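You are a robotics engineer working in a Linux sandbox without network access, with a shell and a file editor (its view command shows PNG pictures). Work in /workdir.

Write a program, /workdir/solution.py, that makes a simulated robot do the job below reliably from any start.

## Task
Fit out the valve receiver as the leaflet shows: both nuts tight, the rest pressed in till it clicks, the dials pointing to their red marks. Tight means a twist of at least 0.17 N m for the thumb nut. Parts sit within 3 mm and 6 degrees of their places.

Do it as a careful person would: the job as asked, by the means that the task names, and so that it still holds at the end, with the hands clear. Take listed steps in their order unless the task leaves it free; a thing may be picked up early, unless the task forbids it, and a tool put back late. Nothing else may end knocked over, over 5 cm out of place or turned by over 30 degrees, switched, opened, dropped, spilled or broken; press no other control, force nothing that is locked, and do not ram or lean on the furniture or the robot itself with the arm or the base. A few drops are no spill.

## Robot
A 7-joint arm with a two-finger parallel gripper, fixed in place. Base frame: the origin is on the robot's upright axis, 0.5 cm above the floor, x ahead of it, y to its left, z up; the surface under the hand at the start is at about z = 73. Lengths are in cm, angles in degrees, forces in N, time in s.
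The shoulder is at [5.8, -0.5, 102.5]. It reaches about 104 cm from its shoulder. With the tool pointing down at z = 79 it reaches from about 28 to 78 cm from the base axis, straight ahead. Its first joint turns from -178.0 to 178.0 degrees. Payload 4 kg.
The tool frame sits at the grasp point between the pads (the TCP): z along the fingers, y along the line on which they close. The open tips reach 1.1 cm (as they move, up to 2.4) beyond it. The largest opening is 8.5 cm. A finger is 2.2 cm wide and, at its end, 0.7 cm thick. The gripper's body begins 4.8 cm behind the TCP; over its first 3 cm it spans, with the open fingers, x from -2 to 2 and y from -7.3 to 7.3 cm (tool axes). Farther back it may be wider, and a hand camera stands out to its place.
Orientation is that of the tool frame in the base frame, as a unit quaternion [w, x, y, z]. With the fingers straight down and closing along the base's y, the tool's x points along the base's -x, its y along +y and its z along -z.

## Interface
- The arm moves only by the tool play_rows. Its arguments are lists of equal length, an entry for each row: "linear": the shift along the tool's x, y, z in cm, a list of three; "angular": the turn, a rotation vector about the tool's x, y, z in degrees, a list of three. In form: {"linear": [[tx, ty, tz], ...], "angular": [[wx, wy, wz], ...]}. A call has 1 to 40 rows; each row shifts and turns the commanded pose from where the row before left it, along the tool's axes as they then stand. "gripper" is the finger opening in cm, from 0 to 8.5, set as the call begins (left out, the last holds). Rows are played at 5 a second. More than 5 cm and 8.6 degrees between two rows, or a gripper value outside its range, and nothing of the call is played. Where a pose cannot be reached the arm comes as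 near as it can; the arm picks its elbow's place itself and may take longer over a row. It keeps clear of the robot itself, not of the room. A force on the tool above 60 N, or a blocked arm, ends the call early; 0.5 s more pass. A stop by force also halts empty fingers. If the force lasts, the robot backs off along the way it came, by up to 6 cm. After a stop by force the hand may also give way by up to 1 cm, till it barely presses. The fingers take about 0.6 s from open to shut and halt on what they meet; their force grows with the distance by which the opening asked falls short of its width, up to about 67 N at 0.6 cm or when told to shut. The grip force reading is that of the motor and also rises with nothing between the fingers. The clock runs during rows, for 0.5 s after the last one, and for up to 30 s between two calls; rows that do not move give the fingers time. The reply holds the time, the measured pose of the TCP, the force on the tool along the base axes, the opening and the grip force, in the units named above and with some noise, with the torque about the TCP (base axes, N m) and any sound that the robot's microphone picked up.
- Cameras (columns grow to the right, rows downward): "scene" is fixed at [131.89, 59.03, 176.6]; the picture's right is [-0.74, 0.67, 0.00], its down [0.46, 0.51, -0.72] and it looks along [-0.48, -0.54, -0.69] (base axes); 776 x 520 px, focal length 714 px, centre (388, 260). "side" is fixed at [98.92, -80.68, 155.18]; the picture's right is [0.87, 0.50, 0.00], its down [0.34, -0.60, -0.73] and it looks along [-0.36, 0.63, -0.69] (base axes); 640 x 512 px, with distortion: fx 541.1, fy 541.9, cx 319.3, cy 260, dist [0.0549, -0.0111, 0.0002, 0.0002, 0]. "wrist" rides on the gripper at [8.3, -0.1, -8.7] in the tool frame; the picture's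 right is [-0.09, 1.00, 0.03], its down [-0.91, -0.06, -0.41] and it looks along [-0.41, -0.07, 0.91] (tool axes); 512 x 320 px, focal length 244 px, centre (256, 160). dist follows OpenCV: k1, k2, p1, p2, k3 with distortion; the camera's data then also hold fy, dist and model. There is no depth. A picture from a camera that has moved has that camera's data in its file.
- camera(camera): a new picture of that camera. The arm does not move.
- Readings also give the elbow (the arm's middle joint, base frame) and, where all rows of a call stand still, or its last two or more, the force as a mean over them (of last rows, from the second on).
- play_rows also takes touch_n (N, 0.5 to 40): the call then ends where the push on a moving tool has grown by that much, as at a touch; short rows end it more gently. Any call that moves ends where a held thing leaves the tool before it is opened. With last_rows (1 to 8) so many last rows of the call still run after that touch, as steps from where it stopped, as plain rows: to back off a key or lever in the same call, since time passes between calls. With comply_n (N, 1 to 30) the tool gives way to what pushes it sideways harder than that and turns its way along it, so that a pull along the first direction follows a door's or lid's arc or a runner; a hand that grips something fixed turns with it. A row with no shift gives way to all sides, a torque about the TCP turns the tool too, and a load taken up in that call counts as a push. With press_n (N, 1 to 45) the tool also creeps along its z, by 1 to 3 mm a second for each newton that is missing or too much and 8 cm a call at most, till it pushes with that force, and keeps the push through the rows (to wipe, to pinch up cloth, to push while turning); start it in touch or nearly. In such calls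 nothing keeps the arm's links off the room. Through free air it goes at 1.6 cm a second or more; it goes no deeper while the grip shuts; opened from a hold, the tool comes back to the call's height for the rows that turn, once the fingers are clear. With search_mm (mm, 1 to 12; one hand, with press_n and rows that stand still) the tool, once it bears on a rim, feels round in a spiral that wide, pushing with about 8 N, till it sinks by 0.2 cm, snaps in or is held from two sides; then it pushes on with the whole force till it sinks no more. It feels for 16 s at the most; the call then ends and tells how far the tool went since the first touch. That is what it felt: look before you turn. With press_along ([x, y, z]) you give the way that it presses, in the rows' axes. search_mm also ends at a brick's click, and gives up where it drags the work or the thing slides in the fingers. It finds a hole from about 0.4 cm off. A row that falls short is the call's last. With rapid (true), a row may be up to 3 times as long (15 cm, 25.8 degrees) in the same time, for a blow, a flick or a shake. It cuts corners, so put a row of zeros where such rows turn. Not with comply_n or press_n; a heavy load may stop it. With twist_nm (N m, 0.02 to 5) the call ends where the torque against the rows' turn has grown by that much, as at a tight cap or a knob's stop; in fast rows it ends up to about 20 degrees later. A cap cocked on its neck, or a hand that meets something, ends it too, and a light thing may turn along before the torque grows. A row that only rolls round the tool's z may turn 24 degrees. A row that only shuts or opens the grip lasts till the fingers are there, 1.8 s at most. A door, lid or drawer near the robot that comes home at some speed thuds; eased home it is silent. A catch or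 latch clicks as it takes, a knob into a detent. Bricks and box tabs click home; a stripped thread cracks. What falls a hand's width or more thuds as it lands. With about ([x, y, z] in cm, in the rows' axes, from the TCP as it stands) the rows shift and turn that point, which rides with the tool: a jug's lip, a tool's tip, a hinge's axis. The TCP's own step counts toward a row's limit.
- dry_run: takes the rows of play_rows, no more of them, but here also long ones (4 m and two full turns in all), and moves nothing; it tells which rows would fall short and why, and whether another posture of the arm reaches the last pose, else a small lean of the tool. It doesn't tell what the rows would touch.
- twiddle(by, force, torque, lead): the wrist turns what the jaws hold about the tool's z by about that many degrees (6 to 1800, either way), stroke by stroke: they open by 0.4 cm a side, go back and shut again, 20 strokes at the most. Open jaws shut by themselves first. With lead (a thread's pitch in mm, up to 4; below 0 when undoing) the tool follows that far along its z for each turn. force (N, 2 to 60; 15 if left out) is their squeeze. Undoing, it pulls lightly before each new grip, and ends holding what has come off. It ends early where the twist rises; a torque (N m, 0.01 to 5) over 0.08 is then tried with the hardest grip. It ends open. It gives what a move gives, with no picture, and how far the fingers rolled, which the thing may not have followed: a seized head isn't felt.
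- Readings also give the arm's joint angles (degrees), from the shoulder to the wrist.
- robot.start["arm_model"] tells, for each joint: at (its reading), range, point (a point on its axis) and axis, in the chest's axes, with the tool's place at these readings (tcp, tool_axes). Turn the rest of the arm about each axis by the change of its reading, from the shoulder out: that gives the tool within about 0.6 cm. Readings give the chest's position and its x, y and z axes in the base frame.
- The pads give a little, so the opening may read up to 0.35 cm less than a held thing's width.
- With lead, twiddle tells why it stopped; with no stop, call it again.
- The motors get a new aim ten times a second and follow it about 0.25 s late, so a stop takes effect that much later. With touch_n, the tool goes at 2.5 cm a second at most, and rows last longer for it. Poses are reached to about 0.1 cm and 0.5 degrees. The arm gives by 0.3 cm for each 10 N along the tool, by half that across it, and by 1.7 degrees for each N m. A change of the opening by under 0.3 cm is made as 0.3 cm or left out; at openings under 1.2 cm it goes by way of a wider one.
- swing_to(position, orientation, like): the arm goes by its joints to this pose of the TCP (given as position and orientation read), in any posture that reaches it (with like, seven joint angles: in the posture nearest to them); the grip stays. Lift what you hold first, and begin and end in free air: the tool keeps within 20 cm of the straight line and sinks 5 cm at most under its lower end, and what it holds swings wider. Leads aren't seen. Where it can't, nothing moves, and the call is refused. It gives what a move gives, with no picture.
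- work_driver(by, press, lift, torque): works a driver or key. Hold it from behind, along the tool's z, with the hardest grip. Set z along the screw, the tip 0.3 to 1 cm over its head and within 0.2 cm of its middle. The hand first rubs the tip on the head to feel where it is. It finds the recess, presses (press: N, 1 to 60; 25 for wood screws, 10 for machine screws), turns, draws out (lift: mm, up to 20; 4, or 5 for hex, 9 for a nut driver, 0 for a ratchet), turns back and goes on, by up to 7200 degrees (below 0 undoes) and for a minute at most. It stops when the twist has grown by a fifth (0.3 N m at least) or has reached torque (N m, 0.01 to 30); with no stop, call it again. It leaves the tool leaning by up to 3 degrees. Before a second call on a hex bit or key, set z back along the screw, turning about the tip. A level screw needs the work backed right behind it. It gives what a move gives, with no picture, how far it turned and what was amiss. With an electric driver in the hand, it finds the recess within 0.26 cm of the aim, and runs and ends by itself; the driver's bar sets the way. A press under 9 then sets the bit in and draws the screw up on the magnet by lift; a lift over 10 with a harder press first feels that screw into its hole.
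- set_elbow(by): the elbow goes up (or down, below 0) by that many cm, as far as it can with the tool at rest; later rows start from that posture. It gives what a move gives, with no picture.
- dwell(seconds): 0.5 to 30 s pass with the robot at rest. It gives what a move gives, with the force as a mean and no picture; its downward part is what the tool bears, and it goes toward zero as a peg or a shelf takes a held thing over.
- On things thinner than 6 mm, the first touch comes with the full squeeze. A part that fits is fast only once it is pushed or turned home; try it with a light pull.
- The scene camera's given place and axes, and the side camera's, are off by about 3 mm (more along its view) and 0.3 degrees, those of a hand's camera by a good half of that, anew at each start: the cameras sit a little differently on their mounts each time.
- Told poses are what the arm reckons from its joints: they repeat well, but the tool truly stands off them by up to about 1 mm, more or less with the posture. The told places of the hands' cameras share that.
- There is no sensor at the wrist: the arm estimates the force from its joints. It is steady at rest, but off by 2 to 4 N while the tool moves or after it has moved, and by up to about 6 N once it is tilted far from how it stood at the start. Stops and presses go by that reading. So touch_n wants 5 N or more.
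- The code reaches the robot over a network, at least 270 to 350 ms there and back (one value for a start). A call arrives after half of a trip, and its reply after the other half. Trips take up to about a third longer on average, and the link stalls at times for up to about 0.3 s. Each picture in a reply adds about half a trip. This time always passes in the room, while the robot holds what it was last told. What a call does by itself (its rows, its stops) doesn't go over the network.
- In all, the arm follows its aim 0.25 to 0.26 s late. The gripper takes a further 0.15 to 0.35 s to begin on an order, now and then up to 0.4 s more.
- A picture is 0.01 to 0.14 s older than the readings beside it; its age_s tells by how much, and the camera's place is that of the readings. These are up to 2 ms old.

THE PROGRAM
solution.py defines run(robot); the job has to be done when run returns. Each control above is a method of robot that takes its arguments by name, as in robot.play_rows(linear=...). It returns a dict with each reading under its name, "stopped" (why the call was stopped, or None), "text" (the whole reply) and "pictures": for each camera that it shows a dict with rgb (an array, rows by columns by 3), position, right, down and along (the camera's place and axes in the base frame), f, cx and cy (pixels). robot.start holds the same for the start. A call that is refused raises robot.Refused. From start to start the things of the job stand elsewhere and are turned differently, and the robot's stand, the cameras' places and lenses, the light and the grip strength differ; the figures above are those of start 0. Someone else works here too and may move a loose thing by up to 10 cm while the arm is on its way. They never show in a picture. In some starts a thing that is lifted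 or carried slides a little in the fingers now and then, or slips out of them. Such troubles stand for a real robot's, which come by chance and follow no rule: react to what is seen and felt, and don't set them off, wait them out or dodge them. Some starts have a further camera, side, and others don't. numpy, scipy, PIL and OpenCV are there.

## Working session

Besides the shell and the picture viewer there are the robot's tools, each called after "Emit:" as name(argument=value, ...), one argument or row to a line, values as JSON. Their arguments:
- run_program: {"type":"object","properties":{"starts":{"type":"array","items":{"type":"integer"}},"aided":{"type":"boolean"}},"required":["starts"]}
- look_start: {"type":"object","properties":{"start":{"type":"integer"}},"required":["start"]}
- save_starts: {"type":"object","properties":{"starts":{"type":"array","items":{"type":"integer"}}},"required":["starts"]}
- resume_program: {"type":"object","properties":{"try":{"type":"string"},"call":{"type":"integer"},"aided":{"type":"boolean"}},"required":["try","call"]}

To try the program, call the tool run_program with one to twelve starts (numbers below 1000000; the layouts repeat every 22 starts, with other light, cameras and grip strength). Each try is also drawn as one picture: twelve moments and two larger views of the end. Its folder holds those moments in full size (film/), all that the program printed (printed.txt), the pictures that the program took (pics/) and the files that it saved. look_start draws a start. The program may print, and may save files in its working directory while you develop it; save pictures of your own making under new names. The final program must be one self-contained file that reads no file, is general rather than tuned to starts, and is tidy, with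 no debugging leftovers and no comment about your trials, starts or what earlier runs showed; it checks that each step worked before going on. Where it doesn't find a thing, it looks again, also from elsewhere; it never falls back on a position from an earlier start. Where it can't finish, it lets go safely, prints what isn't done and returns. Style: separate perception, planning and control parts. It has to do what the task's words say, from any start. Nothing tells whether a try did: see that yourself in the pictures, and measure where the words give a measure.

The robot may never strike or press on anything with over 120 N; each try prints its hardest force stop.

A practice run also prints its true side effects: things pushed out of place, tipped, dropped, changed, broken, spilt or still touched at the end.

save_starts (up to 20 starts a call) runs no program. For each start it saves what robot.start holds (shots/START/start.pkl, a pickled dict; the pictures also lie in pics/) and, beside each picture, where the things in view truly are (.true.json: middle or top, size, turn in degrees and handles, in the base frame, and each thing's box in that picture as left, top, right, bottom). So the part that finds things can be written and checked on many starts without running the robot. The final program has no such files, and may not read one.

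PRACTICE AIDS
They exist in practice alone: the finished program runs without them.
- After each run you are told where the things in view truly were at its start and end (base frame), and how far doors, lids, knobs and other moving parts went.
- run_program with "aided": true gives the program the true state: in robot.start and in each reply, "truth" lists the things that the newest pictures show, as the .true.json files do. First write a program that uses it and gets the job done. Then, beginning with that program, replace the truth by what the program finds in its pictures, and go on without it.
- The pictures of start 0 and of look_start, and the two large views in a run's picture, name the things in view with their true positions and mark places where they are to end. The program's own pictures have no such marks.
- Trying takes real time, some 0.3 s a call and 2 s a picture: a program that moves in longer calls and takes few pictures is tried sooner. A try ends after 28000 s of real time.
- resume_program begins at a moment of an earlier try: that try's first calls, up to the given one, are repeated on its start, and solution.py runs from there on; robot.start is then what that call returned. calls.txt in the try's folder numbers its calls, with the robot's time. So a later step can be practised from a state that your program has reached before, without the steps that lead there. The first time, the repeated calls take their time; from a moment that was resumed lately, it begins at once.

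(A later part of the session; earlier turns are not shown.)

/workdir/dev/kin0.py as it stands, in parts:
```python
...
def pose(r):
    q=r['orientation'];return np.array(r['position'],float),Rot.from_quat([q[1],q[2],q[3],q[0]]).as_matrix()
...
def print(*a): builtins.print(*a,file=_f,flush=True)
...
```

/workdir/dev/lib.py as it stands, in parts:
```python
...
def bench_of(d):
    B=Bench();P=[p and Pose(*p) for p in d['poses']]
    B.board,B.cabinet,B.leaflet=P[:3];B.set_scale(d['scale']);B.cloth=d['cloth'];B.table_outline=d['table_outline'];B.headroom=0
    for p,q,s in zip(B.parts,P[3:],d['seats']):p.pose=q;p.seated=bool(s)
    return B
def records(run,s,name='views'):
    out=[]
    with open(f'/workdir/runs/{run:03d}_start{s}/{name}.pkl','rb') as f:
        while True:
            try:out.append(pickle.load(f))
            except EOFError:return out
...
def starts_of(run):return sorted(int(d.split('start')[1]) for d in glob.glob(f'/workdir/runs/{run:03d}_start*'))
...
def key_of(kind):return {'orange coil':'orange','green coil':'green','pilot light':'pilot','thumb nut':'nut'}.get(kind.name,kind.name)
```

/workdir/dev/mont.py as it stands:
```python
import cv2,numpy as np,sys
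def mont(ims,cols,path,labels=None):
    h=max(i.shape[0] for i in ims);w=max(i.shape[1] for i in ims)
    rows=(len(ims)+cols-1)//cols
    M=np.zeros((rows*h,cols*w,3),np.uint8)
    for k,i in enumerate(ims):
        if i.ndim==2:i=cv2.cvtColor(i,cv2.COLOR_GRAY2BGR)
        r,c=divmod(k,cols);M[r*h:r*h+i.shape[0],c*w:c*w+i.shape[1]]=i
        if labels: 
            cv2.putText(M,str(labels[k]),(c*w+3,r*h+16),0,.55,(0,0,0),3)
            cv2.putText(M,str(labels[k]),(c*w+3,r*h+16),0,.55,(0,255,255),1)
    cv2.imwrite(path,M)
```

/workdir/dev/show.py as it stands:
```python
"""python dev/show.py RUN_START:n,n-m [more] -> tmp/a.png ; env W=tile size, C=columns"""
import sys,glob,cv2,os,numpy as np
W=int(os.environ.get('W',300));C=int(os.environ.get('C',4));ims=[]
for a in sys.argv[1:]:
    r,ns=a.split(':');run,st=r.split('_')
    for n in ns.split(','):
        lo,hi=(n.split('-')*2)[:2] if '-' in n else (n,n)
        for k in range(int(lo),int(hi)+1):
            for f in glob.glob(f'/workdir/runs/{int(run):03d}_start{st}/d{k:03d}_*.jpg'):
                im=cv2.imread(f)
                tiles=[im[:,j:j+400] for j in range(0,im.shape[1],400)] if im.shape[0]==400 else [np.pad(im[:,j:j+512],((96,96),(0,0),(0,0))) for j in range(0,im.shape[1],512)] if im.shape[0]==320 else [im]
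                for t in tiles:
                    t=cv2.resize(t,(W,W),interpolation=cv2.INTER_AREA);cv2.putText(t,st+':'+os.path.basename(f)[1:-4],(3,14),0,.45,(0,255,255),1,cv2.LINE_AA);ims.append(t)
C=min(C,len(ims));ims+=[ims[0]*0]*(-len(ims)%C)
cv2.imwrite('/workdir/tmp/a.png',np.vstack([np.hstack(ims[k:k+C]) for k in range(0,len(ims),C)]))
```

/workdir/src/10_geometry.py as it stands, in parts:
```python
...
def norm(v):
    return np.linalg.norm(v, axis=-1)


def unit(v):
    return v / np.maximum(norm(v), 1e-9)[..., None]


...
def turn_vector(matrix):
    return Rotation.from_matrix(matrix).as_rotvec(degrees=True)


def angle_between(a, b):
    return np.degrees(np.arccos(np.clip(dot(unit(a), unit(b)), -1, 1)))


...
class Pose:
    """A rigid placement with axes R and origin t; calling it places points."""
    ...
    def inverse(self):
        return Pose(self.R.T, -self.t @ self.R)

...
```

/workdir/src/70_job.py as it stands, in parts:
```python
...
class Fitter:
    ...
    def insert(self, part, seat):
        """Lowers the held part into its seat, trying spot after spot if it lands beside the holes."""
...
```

```bash
cd /workdir
cd dev && python -c "
from lib import *
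R=records(10,3)
r=[r for r in R if 'seat' in r['name']][4]
print(r['name'])
for t in r['truth']: print(t)
print([ (x['name']) for x in R][:40])
"; grep -E "^(d0[0-3].|hold|cabinet|poke|eased|CLICK|pressed)" ../runs/010_start3/log.txt | sed -n 40,75p | cut -c1-200
```

```text
d030_seat_thumbnut
{'name': 'receiver cabinet', 'centre': [67.6, -9.6, 77.8], 'size': [28.9, 15.4, 7.1], 'yaw': 42.0, 'tilt': 0, 'foot_top_z': [74.2, 81.4]}
{'name': 'iron transformer', 'centre': [76.2, -1.8, 81.6], 'size': [4.0, 11.9, 4.0], 'yaw': -138.0, 'tilt': 0, 'foot_top_z': [79.6, 83.7]}
{'name': 'red valve', 'centre': [54.2, -45.9, 75.4], 'size': [3.5, 3.5, 8.2], 'yaw': 37.0, 'tilt': 96, 'foot_top_z': [73.0, 77.8]}
{'name': 'gold valve', 'centre': [63.8, -34.4, 75.8], 'size': [3.5, 3.5, 8.2], 'yaw': -44.0, 'tilt': 85, 'foot_top_z': [73.1, 78.6]}
{'name': 'silver valve', 'centre': [53.9, -28.8, 78.5], 'size': [3.5, 3.5, 8.2], 'yaw': 96.0, 'tilt': 0, 'foot_top_z': [74.4, 82.6]}
{'name': 'green tuning coil', 'centre': [61.8, -39.7, 78.0], 'size': [5.2, 1.4, 7.1], 'yaw': 96.0, 'tilt': 0, 'foot_top_z': [74.4, 81.5]}
{'name': 'orange tuning coil', 'centre': [71.2, -25.9, 75.0], 'size': [4.0, 1.4, 6.0], 'yaw': -113.0, 'tilt': 91, 'foot_top_z': [74.2, 75.7]}
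{'name': 'plug-in condenser', 'centre': [72.1, -37.4, 74.9], 'size': [2.7, 1.3, 3.5], 'yaw': -43.0, 'tilt': 90, 'foot_top_z': [74.2, 75.6]}
{'name': 'plug-in condenser', 'centre': [51.8, -39.8, 74.9], 'size': [2.7, 1.3, 3.5], 'yaw': 139.0, 'tilt': 90, 'foot_top_z': [74.2, 75.6]}
{'name': 'tuning dial', 'centre': [69.3, 10.8, 75.1], 'size': [4.7, 4.5, 2.1], 'yaw': -72.0, 'tilt': 14, 'foot_top_z': [73.4, 76.7]}
{'name': 'tuning dial', 'centre': [64.6, 19.3, 75.3], 'size': [4.7, 4.5, 2.1], 'yaw': 106.0, 'tilt': 0, 'foot_top_z': [74.2, 76.4]}
{'name': 'pilot light', 'centre': [58.7, -41.3, 75.0], 'size': [1.5, 1.5, 3.7], 'yaw': 33.0, 'tilt': 87, 'foot_top_z': [74.0, 75.9]}
{'name': 'thumb nut', 'centre': [72.9, 1.8, 80.9], 'size': [2.4, 2.4, 1.7], 'yaw': -41.0, 'tilt': 0, 'foot_top_z': [80.0, 81.7]}
{'name': 'thumb nut', 'centre': [79.3, -5.3, 83.8], 'size': [2.4, 2.4, 1.7], 'yaw': -138.0, 'tilt': 0, 'foot_top_z': [82.9, 84.7]}
{'name': 'loudspeaker horn', 'centre': [49.9, 11.0, 79.8], 'size': [7.3, 6.3, 10.9], 'yaw': -174.0, 'tilt': 0, 'foot_top_z': [74.3, 85.2]}
{'name': 'teal project board', 'centre': [58.8, -9.6, 75.9], 'size': [69.3, 22.7, 4.8], 'yaw': 96.0, 'tilt': 0, 'foot_top_z': [73.5, 78.3]}
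['d001_survey', 'd002_survey', 'd003_inspect_transformer', 'd004_hover_transformer', 'd005_lifted_transformer', 'd006_seat_transformer', 'd007_seat_transformer', 'd008_noclick_transformer', 'd009_done_transformer', 'd010_inspect_transformer', 'd011_hover_transformer', 'd012_noclick_transformer', 'd013_done_transformer', 'd014_inspect_transformer', 'd015_inspect_thumbnut', 'd016_hover_thumbnut', 'd017_lifted_thumbnut', 'd018_seat_thumbnut', 'd019_seat_thumbnut', 'd020_noclick_thumbnut', 'd021_done_thumbnut', 'd022_inspect_thumbnut', 'd023_done_thumbnut', 'd024_inspect_thumbnut', 'd025_done_thumbnut', 'd026_lost', 'd027_inspect_thumbnut', 'd028_hover_thumbnut', 'd029_lifted_thumbnut', 'd030_seat_thumbnut', 'd031_seat_thumbnut', 'd032_noclick_thumbnut', 'd033_done_thumbnut', 'd034_inspect_thumbnut', 'd035_done_thumbnut', 'd036_inspect_condenser', 'd037_hover_condenser', 'd038_lifted_condenser', 'd039_inspect_condenser', 'd040_hover_condenser']
cabinet [ 0.01 -0.02  0.04] [-0.19 -0.19 -0.23] support 0.47
hold q 0.39 [-0.04  0.01 -0.02] [-0.93  5.49 -0.02] other 0.40 [-0.05  0.01 -0.02] [-0.96  7.18  0.13] 
d019_seat_thumbnut q 0.39 true-est [-0.04 -0.06  0.08] tilt 1/1 yaw -36.0/58
cabinet [-0.02 -0.   -0.03] [-0.04 -0.05  0.01] support 0.47
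poke [0. 0. 0.] h -0.76 [0.   0.02 0.49] elev 54
eased [-0.    0.02  0.49] [-0.13  0.11 15.06]
hold q 0.36 [-0.02  0.01 -0.01] [-0.52  2.07 -0.  ] other 0.35 [-0.02  0.01 -0.01] [-0.55  0.8  -0.1 ] 
cabinet [ 0.02 -0.03 -0.02] [-0.02  0.07 -0.15] support 0.45
d020_noclick_thumbnut q 0.36 true-est [-0.01 -0.04  0.08] tilt 0/3 yaw -37.0/58
cabinet [0.03 0.02 0.05] [ 0.12 -0.09  0.09] support 0.47
d021_done_thumbnut q 0.43 true-est [-0.01 -0.04  0.08] tilt 0/3 yaw -37.0/58
cabinet [-0.03 -0.01 -0.06] [-0.06  0.25  0.03] support 0.43
d022_inspect_thumbnut q 0.70 true-est [-0.06 -0.04  0.12] tilt 0/0 yaw -37.0/-52
cabinet [ 0.03 -0.03  0.05] [ 0.34  0.31 -0.25] support 0.43
cabinet [ 0.08 -0.07  0.04] [ 0.04 -0.32 -0.2 ] support 0.44
d023_done_thumbnut q 0.72 true-est [-0.05  0.08  0.08] tilt 0/1 yaw -40.0/42
cabinet [ 0.04  0.05 -0.09] [-0.5  -0.05 -0.18] support 0.38
d024_inspect_thumbnut q 0.77 true-est [-0.05  0.05 -0.01] tilt 0/4 yaw -40.0/81
cabinet [-0.06 -0.04 -0.1 ] [0.05 0.25 0.03] support 0.28
cabinet [ 0.04  0.06 -0.01] [-0.49 -0.75  0.19] support 0.41
d025_done_thumbnut q 0.67 true-est [ 0.03 -0.    0.27] tilt 0/1 yaw -41.0/42
cabinet [0.04 0.05 0.01] [ 0.   -0.05  0.24] support 0.02
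cabinet q 1.129198360096429
d027_inspect_thumbnut q 0.77 true-est [ 0.01  0.02 -0.02] tilt 0/0 yaw 79.0/123
d028_hover_thumbnut q 0.65 true-est [-0.03  0.03 -0.02] tilt 0/0 yaw 79.0/3
hold q 0.57 [-0.04  0.01 -0.01] [-0.47  0.74  0.2 ] other 0.58 [-0.04  0.01 -0.01] [-0.54  0.5   0.13] 
d029_lifted_thumbnut q 0.55 true-est [-0.05  0.12 -0.  ] tilt 0/1 yaw 79.0/3
hold q 0.65 [-0.03 -0.01 -0.  ] [ 0.31  1.99 -0.14] other 0.65 [-0.14 -0.01  0.16] [ 0.24  1.87 -0.07] 
d030_seat_thumbnut q 0.57 true-est [-0.05 -0.04  0.11] tilt 0/2 yaw -138.0/147
cabinet [-0.02  0.04 -0.01] [ 0.28 -0.38 -0.26] support 0.48
hold q 0.58 [-0.04 -0.01 -0.  ] [ 0.18  1.86 -0.08] other 0.58 [-0.05 -0.01  0.01] [ 0.2   1.75 -0.12] 
d031_seat_thumbnut q 0.48 true-est [-0.01 -0.02  0.08] tilt 2/0 yaw -138.0/147
cabinet [ 0.02 -0.04  0.05] [-0.15 -0.15 -0.11] support 0.44
poke [0. 0. 0.] h -0.75 [-0.04  0.02  0.5 ] elev 37
eased [-0.   -0.05  0.5 ] [ -0.37  -0.04 104.76]
hold q 0.61 [-0.01 -0.01 -0.  ] [-0.    3.94  0.  ] other 0.61 [-0.1  -0.01  0.14] [0.01 3.88 0.01] 
```

```bash
cd /workdir && cat dev/errs.py dev/pokes.py; python dev/pokes.py 10 'cond|coil|pilot|dial' | head -90 | cut -c1-170
```

```text
import sys;sys.path.insert(0,'dev')
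from lib import *
from collections import defaultdict
run=int(sys.argv[1]);E=defaultdict(list)
for s in starts_of(run):
    if not os.path.exists(f'runs/{run:03d}_start{s}/views.pkl'):continue
    R=records(run,s);B0=bench_of(R[0]['state']);cs=[t for r in R for t in r['truth'] or [] if 'cabinet' in t['name']]
    print(s,'scale est %.4f true %.4f'%(B0.scale,np.mean([(t['size'][0]+t['size'][1])/46 for t in cs[:1]])),cs[0]['size'])
    for r in R:
        tag=r['name'].split('_')[1]
        if tag not in('inspect','hover','lifted','stuck','seat') or not r['truth']:continue
        P=r['state']['poses'][3+r['part']]
        if not P:continue
        p=B0.parts[r['part']];p.pose=Pose(*P)
        key={'orange coil':'orange','green coil':'green','pilot light':'pilot','thumb nut':'nut'}.get(p.kind.name,p.kind.name)
        ts=[t for t in r['truth'] if key in t['name']]
        if not ts:continue
        t=min(ts,key=lambda t:norm(t['centre']-p.middle));e=t['centre']-p.middle
        v=r['views'][-1];cam=Pose(*v['camera']);tool=Pose(*v['tool']);ray=unit(p.middle-cam.t);M=np.array([ray,np.cross(tool.R[:,1],ray),tool.R[:,1],Z])
        if norm(e)<.4:E[p.kind.name.split()[-1],tag].append(M@e)
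        c=[t for t in r['truth'] if 'cabinet' in t['name']]
        if tag=='seat' and c:E['cab%d'%s,tag].append(M@(c[0]['centre']-Pose(*r['state']['poses'][1])(B0.cabinet_shape.middle)))
for k in sorted(E):
    e=np.array(E[k]);print(k,len(e),'ray,up,side,z',e.mean(0).round(2),e.std(0).round(2))
import sys,re,glob,numpy as np
run=int(sys.argv[1]);flt=sys.argv[2] if len(sys.argv)>2 else ''
rows=[]
num=lambda s:[float(x) for x in re.findall(r'-?\d+\.?\d*',s)]
for f in sorted(glob.glob(f'/workdir/runs/{run:03d}_*/log.txt')):
    s=f.split('start')[1].split('/')[0];cur=None
    for l in open(f):
        if l.startswith('== '):k=l[3:].split(' attempt')[0].split()[-1]
        elif l.startswith('seating'):cur=dict(s=s,k=k,lean=num(l)[1],p=[],se=None,click='',d='');rows.append(cur)
        elif re.match(r'd\d+_seat',l):cur['d']=l[1:4]
        elif l.startswith('poke'):cur['p'].append(num(l))
        elif l.startswith('searched'):cur['se']=num(l)
        elif l.startswith(('CLICK','NO CLICK')) and cur:cur['click']=cur['click'] or l[:2]
for r in sorted(rows,key=lambda r:(r['k'],r['lean'])):
    if r['p'] and re.search(flt,r['k']):
        p=r['p'];print(f"{r['k'][:5]} {r['s']}:{int(r['d'])} L{r['lean']:.0f} e{p[0][7]:.0f} n{len(p)} h{p[0][3]}",p[-1][:3] if not r['se'] and len(p)>1 else '',r['se'] or '',r['click'])
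coil 13:91 L0 e60 n6 h0.15 [-0.05, 0.08, 0.0]  CL
coil 3:94 L0 e59 n1 h-0.5   CL
coil 1:293 L1 e61 n1 h-0.59   CL
coil 15:99 L1 e65 n1 h-0.85   CL
coil 31:88 L1 e64 n1 h-0.65   CL
coil 6:89 L2 e60 n1 h-0.59   CL
coil 2:160 L3 e64 n1 h-0.38   CL
coil 29:97 L10 e69 n1 h-0.84   CL
coil 14:92 L12 e71 n1 h-0.64   CL
coil 4:103 L21 e80 n2 h0.06 [-0.1, 0.0, 0.0]  CL
coil 16:80 L23 e79 n1 h-0.63   CL
coil 16:86 L23 e81 n2 h-0.09 [0.1, 0.0, 0.0]  CL
coil 2:153 L35 e30 n6 h0.17 [-0.35, 0.0, 0.0]  CL
coil 1:286 L36 e28 n6 h0.14 [-0.35, 0.0, 0.0]  CL
coil 0:143 L37 e29 n2 h0.2 [-0.15, 0.0, 0.0]  CL
coil 31:81 L37 e26 n3 h0.15 [-0.25, 0.0, 0.0]  CL
coil 13:84 L38 e28 n23 h0.16 [-0.33, 0.1, 0.0]  CL
coil 14:86 L38 e31 n1 h-0.67   CL
coil 29:83 L45 e15 n22 h0.05 [0.33, 0.0, 0.0]  NO
coil 6:82 L45 e82 n24 h0.15 [-0.03, -0.18, 0.0]  CL
coil 15:108 L47 e19 n12 h0.11 [-0.48, 0.0, 0.0]  CL
coil 4:96 L53 e78 n2 h0.25 [-0.1, 0.0, 0.0]  CL
coil 3:87 L66 e5 n25 h-0.06  [-0.02, 0.1, 0.03] CL
coil 29:91 L77 e60 n1 h-0.66   CL
coil 0:127 L79 e59 n2 h-0.24 [0.12, 0.0, 0.0]  CL
conde 1:40 L33 e87 n25 h-0.02  [0.01, -0.67, 0.07] NO
conde 1:48 L33 e88 n25 h-0.16  [-0.14, -0.59, -0.05] NO
conde 29:42 L33 e21 n4 h0.02 [-0.2, 0.0, 0.0]  CL
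conde 4:51 L33 e26 n1 h-0.81   CL
conde 1:44 L34 e87 n25 h-0.11  [0.38, -0.62, 0.01] NO
conde 4:60 L34 e27 n1 h-0.81   CL
conde 14:46 L35 e25 n2 h0.09 [-0.12, 0.0, 0.0]  CL
conde 14:36 L36 e26 n2 h0.13 [-0.15, 0.0, 0.0]  CL
conde 16:40 L36 e24 n1 h-0.76   CL
conde 31:39 L36 e24 n3 h0.12 [-0.25, 0.0, 0.0]  CL
conde 31:49 L37 e23 n3 h0.06 [-0.23, 0.0, 0.0]  CL
conde 0:71 L38 e22 n2 h0.07 [-0.12, 0.0, 0.0]  CL
conde 2:70 L40 e23 n1 h-0.5   NO
conde 6:49 L43 e82 n1 h-0.6   CL
conde 1:58 L44 e18 n12 h-0.06 [-0.2, 0.0, 0.0]  CL
conde 6:40 L44 e82 n1 h-0.83   CL
conde 1:68 L46 e16 n2 h0.06 [-0.12, 0.0, 0.0]  CL
conde 13:34 L46 e13 n3 h0.06 [-0.25, 0.0, 0.0]  CL
conde 13:47 L46 e17 n2 h0.09 [-0.15, 0.0, 0.0]  CL
conde 15:55 L46 e17 n2 h0.06 [-0.12, 0.0, 0.0]  CL
conde 2:42 L48 e17 n4 h0.01 [-0.2, 0.0, 0.0]  CL
conde 3:43 L48 e16 n2 h0.09 [-0.15, 0.0, 0.0]  CL
conde 3:53 L48 e17 n3 h0.05 [-0.23, 0.0, 0.0]  CL
conde 15:62 L56 e10 n1 h-0.78   CL
conde 16:46 L56 e5 n1 h-0.88   CL
dial 13:54 L1 e57 n2 h0.1 [-0.12, 0.0, 0.0]  CL
dial 15:68 L1 e59 n2 h0.06 [-0.12, 0.0, 0.0]  CL
dial 15:79 L1 e58 n4 h0.01 [-0.23, 0.0, 0.0]  CL
dial 16:62 L1 e61 n1 h-0.83   CL
dial 2:86 L1 e65 n9 h0.12 [0.05, 0.1, 0.0]  NO
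dial 2:99 L1 e63 n25 h0.29  [-0.15, 0.07, 1.47] 
dial 29:64 L1 e58 n1 h-0.92   CL
dial 3:69 L1 e62 n1 h-0.86   CL
dial 0:105 L2 e56 n1 h-0.86   CL
dial 2:102 L2 e64 n25 h0.32  [-0.08, -0.01, 1.43] 
dial 29:53 L2 e60 n2 h0.23 [-0.12, 0.0, 0.0]  CL
dial 31:56 L2 e58 n1 h-0.94   CL
dial 1:75 L3 e61 n1 h-0.86   CL
dial 14:53 L3 e63 n1 h-0.72   CL
dial 2:105 L3 e57 n25 h0.28  [0.45, -0.57, 1.36] 
dial 2:114 L3 e63 n25 h0.1  [-0.14, -0.03, 1.28] 
dial 2:120 L4 e62 n5 h0.16 [-0.05, -0.08, 0.0]  CL
dial 2:117 L6 e62 n25 h0.15  [-0.08, -0.01, 1.34] 
dial 2:108 L7 e56 n25 h0.33  [0.45, -0.06, 1.45] 
dial 0:114 L10 e69 n1 h-0.87   CL
dial 4:77 L10 e70 n1 h-0.92   CL
dial 6:55 L10 e67 n1 h-0.83   CL
dial 6:64 L10 e47 n3 h-0.09 [-0.1, 0.0, 0.0]  CL
dial 16:52 L11 e68 n1 h-0.8   CL
dial 3:60 L11 e69 n1 h-0.76   CL
dial 1:84 L24 e79 n1 h-0.9   CL
dial 4:69 L24 e40 n3 h-0.04 [-0.1, 0.0, 0.0]  CL
dial 13:64 L25 e80 n1 h-1.03   CL
dial 31:65 L25 e79 n1 h-0.89   CL
```

```bash
cd /workdir && cat > dev/errs2.py <<'E'
import sys;sys.path.insert(0,'dev')
from lib import *
from collections import defaultdict
run=int(sys.argv[1]);E=defaultdict(list)
for s in starts_of(run):
    R=records(run,s);B0=bench_of(R[0]['state']);cs=[t for r in R for t in r['truth'] or [] if 'cabinet' in t['name']];bs=[t for r in R for t in r['truth'] or [] if 'board' in t['name']]
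    Es=[]
    for r in R:
        tag=r['name'].split('_')[1]
        if tag not in('seat',) or not r['truth']:continue
        P=r['state']['poses'][3+r['part']]
        if not P:continue
        p=B0.parts[r['part']];p.pose=Pose(*P)
        ts=[t for t in r['truth'] if key_of(p.kind) in t['name']]
        c=[t for t in r['truth'] if 'cabinet' in t['name']]
        if not ts or not c:continue
        t=min(ts,key=lambda t:norm(t['centre']-p.middle));e=t['centre']-p.middle
        v=r['views'][-1];cam=Pose(*v['camera']);ray=unit(p.pose.t-cam.t);a=unit(ray*[1,1,0]);M=np.array([a,np.cross(Z,a),Z]);el=angle_between(ray,Z)-90
        ec=c[0]['centre']-Pose(*r['state']['poses'][1])(B0.cabinet_shape.middle)
        if norm(e)<.6 and norm(ec)<.6:
            E[p.kind.name.split()[-1],int(el//35)].append(np.r_[M@e,M@ec,t['tilt'],angle_between(p.pose.axis,Z)]);Es.append([ray@e,ray@ec])
    m=r['state']['mount'];d=Pose(*m[0]).inverse@Pose(*m[1])
    print(s,'scale est %.4f cab %.4f board %.4f'%(B0.scale,(cs[0]['size'][0]+cs[0]['size'][1])/46,bs[0]['size'][0]/71.8),'ray err part,cab',np.mean(Es,0),'mount',d.t,turn_vector(d.R))
for k in sorted(E):
    e=np.array(E[k]);print(k,len(e),'part',e.mean(0)[:3],e.std(0)[:3],'cab',e.mean(0)[3:6],e.std(0)[3:6],'tilt',e.mean(0)[6:])
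E
python dev/errs2.py 10
```

```text
0 scale est 0.9849 cab 0.9870 board 0.9889 ray err part,cab [0.18 0.1 ] mount [0.21 0.02 0.01] [ 0.09 -0.11 -0.2 ]
1 scale est 0.9439 cab 0.9435 board 0.9443 ray err part,cab [-0.06  0.  ] mount [-0.08 -0.19  0.09] [ 0.02  0.05 -0.21]
2 scale est 0.9813 cab 0.9804 board 0.9819 ray err part,cab [0.16 0.03] mount [-0.27  0.09  0.15] [-0.07  0.03 -0.01]
3 scale est 0.9623 cab 0.9630 board 0.9652 ray err part,cab [ 0.01 -0.01] mount [ 0.02 -0.13 -0.21] [0.08 0.01 0.07]
4 scale est 0.9330 cab 0.9304 board 0.9345 ray err part,cab [0.05 0.08] mount [0.07 0.19 0.03] [-0.01 -0.07 -0.22]
6 scale est 0.9280 cab 0.9261 board 0.9290 ray err part,cab [0.07 0.07] mount [-0.04  0.11 -0.02] [ 0.05 -0.1  -0.14]
13 scale est 0.9538 cab 0.9522 board 0.9540 ray err part,cab [0.01 0.04] mount [ 0.   -0.04 -0.13] [0.04 0.04 0.03]
14 scale est 0.9272 cab 0.9261 board 0.9290 ray err part,cab [ 0.02 -0.03] mount [-0.05  0.11  0.46] [ 0.14 -0.    0.04]
15 scale est 0.9278 cab 0.9261 board 0.9290 ray err part,cab [ 0.02 -0.02] mount [ 0.07 -0.08  0.28] [ 0.03 -0.13  0.07]
16 scale est 0.9292 cab 0.9261 board 0.9290 ray err part,cab [-0.06 -0.03] mount [ 0.01  0.   -0.02] [-0.1   0.14  0.14]
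29 scale est 0.9669 cab 0.9674 board 0.9708 ray err part,cab [0.14 0.05] mount [ 0.07 -0.08  0.34] [ 0.01 -0.03  0.06]
31 scale est 0.9719 cab 0.9696 board 0.9735 ray err part,cab [0.19 0.15] mount [-0.01 -0.15  0.  ] [ 0.07 -0.2   0.05]
('coil', -1) 2 part [ 0.01  0.01 -0.05] [0.02 0.02 0.01] cab [-0.01  0.02 -0.08] [0.13 0.02 0.07] tilt [1.5  1.38]
('coil', 0) 16 part [ 0.1   0.02 -0.14] [0.11 0.04 0.08] cab [-0.    0.02 -0.12] [0.15 0.09 0.09] tilt [2.5  2.51]
('coil', 1) 21 part [-0.01  0.01 -0.17] [0.08 0.06 0.16] cab [-0.    0.   -0.11] [0.1  0.1  0.07] tilt [1.43 1.57]
('coil', 2) 10 part [ 0.05  0.04 -0.12] [0.05 0.05 0.09] cab [-0.01 -0.04 -0.07] [0.07 0.13 0.08] tilt [2.6  1.69]
('condenser', 0) 38 part [ 0.01 -0.   -0.04] [0.07 0.05 0.09] cab [-0.08 -0.01 -0.11] [0.09 0.06 0.08] tilt [2.53 2.69]
('condenser', 2) 12 part [-0.11  0.09  0.17] [0.15 0.14 0.14] cab [-0.04 -0.07 -0.01] [0.08 0.07 0.06] tilt [5.83 1.44]
('dial', 0) 1 part [ 0.1  -0.   -0.16] [0. 0. 0.] cab [-0.01  0.02 -0.17] [0. 0. 0.] tilt [2.   0.87]
('dial', 1) 51 part [ 0.04  0.03 -0.13] [0.05 0.06 0.1 ] cab [-0.04  0.03 -0.09] [0.08 0.09 0.07] tilt [3.14 2.62]
('dial', 2) 6 part [-0.06  0.03 -0.05] [0.07 0.06 0.17] cab [-0.06  0.02 -0.1 ] [0.07 0.05 0.1 ] tilt [0.17 0.55]
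('horn', 0) 4 part [-0.11 -0.07 -0.33] [0.05 0.08 0.07] cab [ 0.01 -0.06 -0.14] [0.03 0.   0.04] tilt [4.5  3.66]
('horn', 1) 13 part [-0.    0.01 -0.28] [0.06 0.06 0.09] cab [ 0.03 -0.02 -0.08] [0.09 0.06 0.13] tilt [1.85 1.97]
('horn', 2) 2 part [ 0.18 -0.1  -0.16] [0.01 0.   0.01] cab [ 0.04 -0.18 -0.06] [0. 0. 0.] tilt [1.5  0.63]
('light', 0) 55 part [-0.01 -0.01  0.01] [0.08 0.05 0.06] cab [-0.02  0.04 -0.06] [0.16 0.15 0.07] tilt [1.87 1.73]
('light', 1) 2 part [ 0.08  0.15 -0.24] [0.   0.02 0.02] cab [ 0.05  0.06 -0.23] [0.02 0.04 0.03] tilt [2.   2.39]
('light', 2) 17 part [-0.03  0.02  0.06] [0.04 0.04 0.12] cab [ 0.01  0.06 -0.03] [0.13 0.15 0.04] tilt [2.   1.68]
('nut', 0) 6 part [0.02 0.02 0.01] [0.05 0.02 0.07] cab [-0.05 -0.01 -0.1 ] [0.02 0.07 0.11] tilt [1.17 1.66]
('nut', 1) 32 part [0.01 0.   0.02] [0.05 0.07 0.07] cab [-0.01 -0.   -0.06] [0.06 0.09 0.06] tilt [2.44 2.25]
('nut', 2) 13 part [ 0.04  0.02 -0.21] [0.07 0.06 0.17] cab [-0.03  0.03 -0.13] [0.07 0.09 0.06] tilt [4.62 3.07]
('transformer', 1) 18 part [ 0.01  0.06 -0.01] [0.05 0.06 0.09] cab [ 0.02  0.06 -0.  ] [0.09 0.05 0.07] tilt [1.56 1.85]
('transformer', 2) 6 part [-0.01  0.02 -0.09] [0.06 0.05 0.08] cab [-0.18  0.15 -0.13] [0.16 0.12 0.06] tilt [0.83 1.58]
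('valve', 0) 29 part [ 0.06  0.04 -0.06] [0.11 0.06 0.06] cab [-0.04  0.   -0.09] [0.1  0.08 0.08] tilt [1.31 1.17]
('valve', 1) 160 part [-0.   -0.01  0.01] [0.08 0.07 0.11] cab [-0.04 -0.01 -0.03] [0.11 0.1  0.08] tilt [1.86 1.54]
('valve', 2) 8 part [ 0.17  0.03 -0.05] [0.14 0.04 0.14] cab [ 0.05  0.01 -0.02] [0.06 0.06 0.05] tilt [2.5  2.25]
```

```bash
cd /workdir && for s in 0 1 2 3 4 6 13 14 15 16 29 31; do echo "-- $s"; python dev/brief.py 10_$s horn | cut -c1-260 | head -9; done
```

```text
-- 0
horn#1 c2009 t4486: CAB(0.4 0.6 -0.1 0.3 s0.41); d190 q0.76; relay 4.4/24; SLID; L0.3;
horn#2 c2031 t4560: d193 q0.96; direct 3.2/78; S1.3/12; P1; CLICK12; d198
-- 1
horn#1 c4002 t9560: d319 q1.06; relay 3.7/5; L0.0;
horn#2 c4024 t9611: d322 q0.94; direct 2.7/66; S2.5/25; REFUSED; P1; CLICK40; d327
-- 2
horn#1 c2020 t4540: d182 q0.87; direct 3.2/78; S1.3/15; REFUSED; P1; CLICK12; d187
-- 3
horn#1 c1213 t2767: d120 q0.68; direct 1.3/12; S1.3/12; P1; CLICK30; d125
-- 4
horn#1 c2289 t4331: d130 q0.61; anyhow 1.1/0; L0.0;
horn#2 c2309 t4385: d133 q0.92; relay 7.4/66; L0.4;
horn#3 c2333 t4448: d136 lost; d137s lost; d138s q0.36; d139 q0.70; anyhow 3.4/28; L0.2 anyhow;
horn#4 c2401 t4578: d142 q0.92; d143 q1.02; relay 8.5/66; L1.0; REFUSED;
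horn#5 c2435 t4660: CAB(0.1 0.3 -0.0 0.3 s0.47); d146 q0.68; direct 4.4/56; TROUBLE it has moved;
horn#6 c2448 t4692: d148 q0.75; direct 4.6/56; S3.2/33; REFUSED; P1; CLICK12; d153
-- 6
horn#1 c2274 t5291: d178 q0.80; direct 2.8/23; S2.8/27; P2(h0.60 [-0.15 0. 0.]); CLICK30; d184
-- 13
horn#1 c1423 t3099: d118 q0.68; direct 1.5/0; S1.5/1; CAB(-0.3 -0.6 -0.0 1.2 s0.51); P1; CLICK45; d123
-- 14
horn#1 c1060 t2561: d118 q0.76; direct 4.1/12; S3.3/12; P4(h0.21 [-0.23 0. 0.]); CLICK45; d124
-- 15
horn#1 c2056 t4941: d180 q0.71; makeshift 3.9/0; L0.0; L0.0 anyhow;
horn#2 c2083 t5013: d183 q0.89; d184 q0.89; anyhow 1.3/0; L0.1 anyhow;
horn#3 c2113 t5096: d187 q0.74; anyhow 1.3/0; L0.1 anyhow;
horn#4 c2134 t5143: d190 q0.75; anyhow 1.2/0; L0.3 anyhow;
horn#5 c2156 t5202: d193 q0.59; anyhow 1.1/0; L0.1 anyhow;
horn#6 c2176 t5258: d196 q0.86; anyhow 1.2/0; L0.1 anyhow;
horn#7 c2197 t5313: d199 q0.83; anyhow 1.3/0; L0.2 anyhow;
horn#8 c2217 t5363: d202 q0.88; anyhow 1.3/0; L0.2 anyhow;
horn#9 c2240 t5421: d205 q0.89; anyhow 1.1/0; L0.2 anyhow;
-- 16
horn#1 c4457 t11181: d296 q0.79; makeshift 8.3/14; L0.0 anyhow;
horn#2 c4481 t11246: d299 q0.95; d300 q0.86; relay 6.5/54; L0.4;
horn#3 c4510 t11328: d303 lost; d304s lost; d305s q0.66; d306 q0.55; anyhow 1.2/0; L0.0 anyhow;
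horn#4 c4583 t11468: d309 q0.68; relay 8.5/4; L0.4;
horn#5 c4605 t11521: d312 q0.81; makeshift 8.6/14; L0.2;
horn#6 c4627 t11577: d315 q0.93; makeshift 8.5/0; L0.4 anyhow;
horn#7 c4649 t11631: d318 q0.77; makeshift 8.8/14; L0.3 anyhow;
horn#8 c4668 t11676: d321 q0.76; relay 8.6/5; L0.4;
horn#9 c4688 t11735: d324 q0.75; relay 8.8/17; L1.7;
-- 29
horn#1 c1223 t2830: CAB(0.5 0.1 -0.0 0.6 s0.38); d126 q0.67; direct 3.4/77; S1.6/15; P25(h0.35 [0.05 0. 0.1]); se[0.02 -0.42 0.92]; S3.6/15; P7(h-0.20 [0.33 0. 0.]); no[0.22 -0.19 0.63]; d136
horn#2 c1337 t3090: d137 lost; d138s lost; d139s q0.74; d140 q0.48; anyhow 2.6/0; L0.0 anyhow;
horn#3 c1401 t3208: CAB(-0.3 0.1 -0.2 0.3 s0.41); d143 q1.00; anyhow 1.3/0; L0.1 anyhow;
horn#4 c1423 t3258: d146 q0.68; anyhow 1.2/0; L0.1 anyhow;
horn#5 c1444 t3315: d149 q0.80; anyhow 1.1/0; L0.2 anyhow;
horn#6 c1465 t3370: d152 q0.81; anyhow 1.1/0; SLID; L0.2 anyhow;
horn#7 c1485 t3425: d155 q0.93; anyhow 1.0/0; L0.3 anyhow;
horn#8 c1509 t3486: d158 q0.92; anyhow 1.2/0; SLID; L0.2 anyhow;
horn#9 c1531 t3540: d161 q0.85; makeshift 7.0/51; L3.5;
-- 31
horn#1 c1201 t2696: d117 q0.71; direct 1.5/0; S1.5/1; P1; CLICK; d122
```

```bash
cd /workdir && W=260 C=6 python dev/show.py 10_15:180-189 10_16:296-302,305-308
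```

```text
(no output)
```

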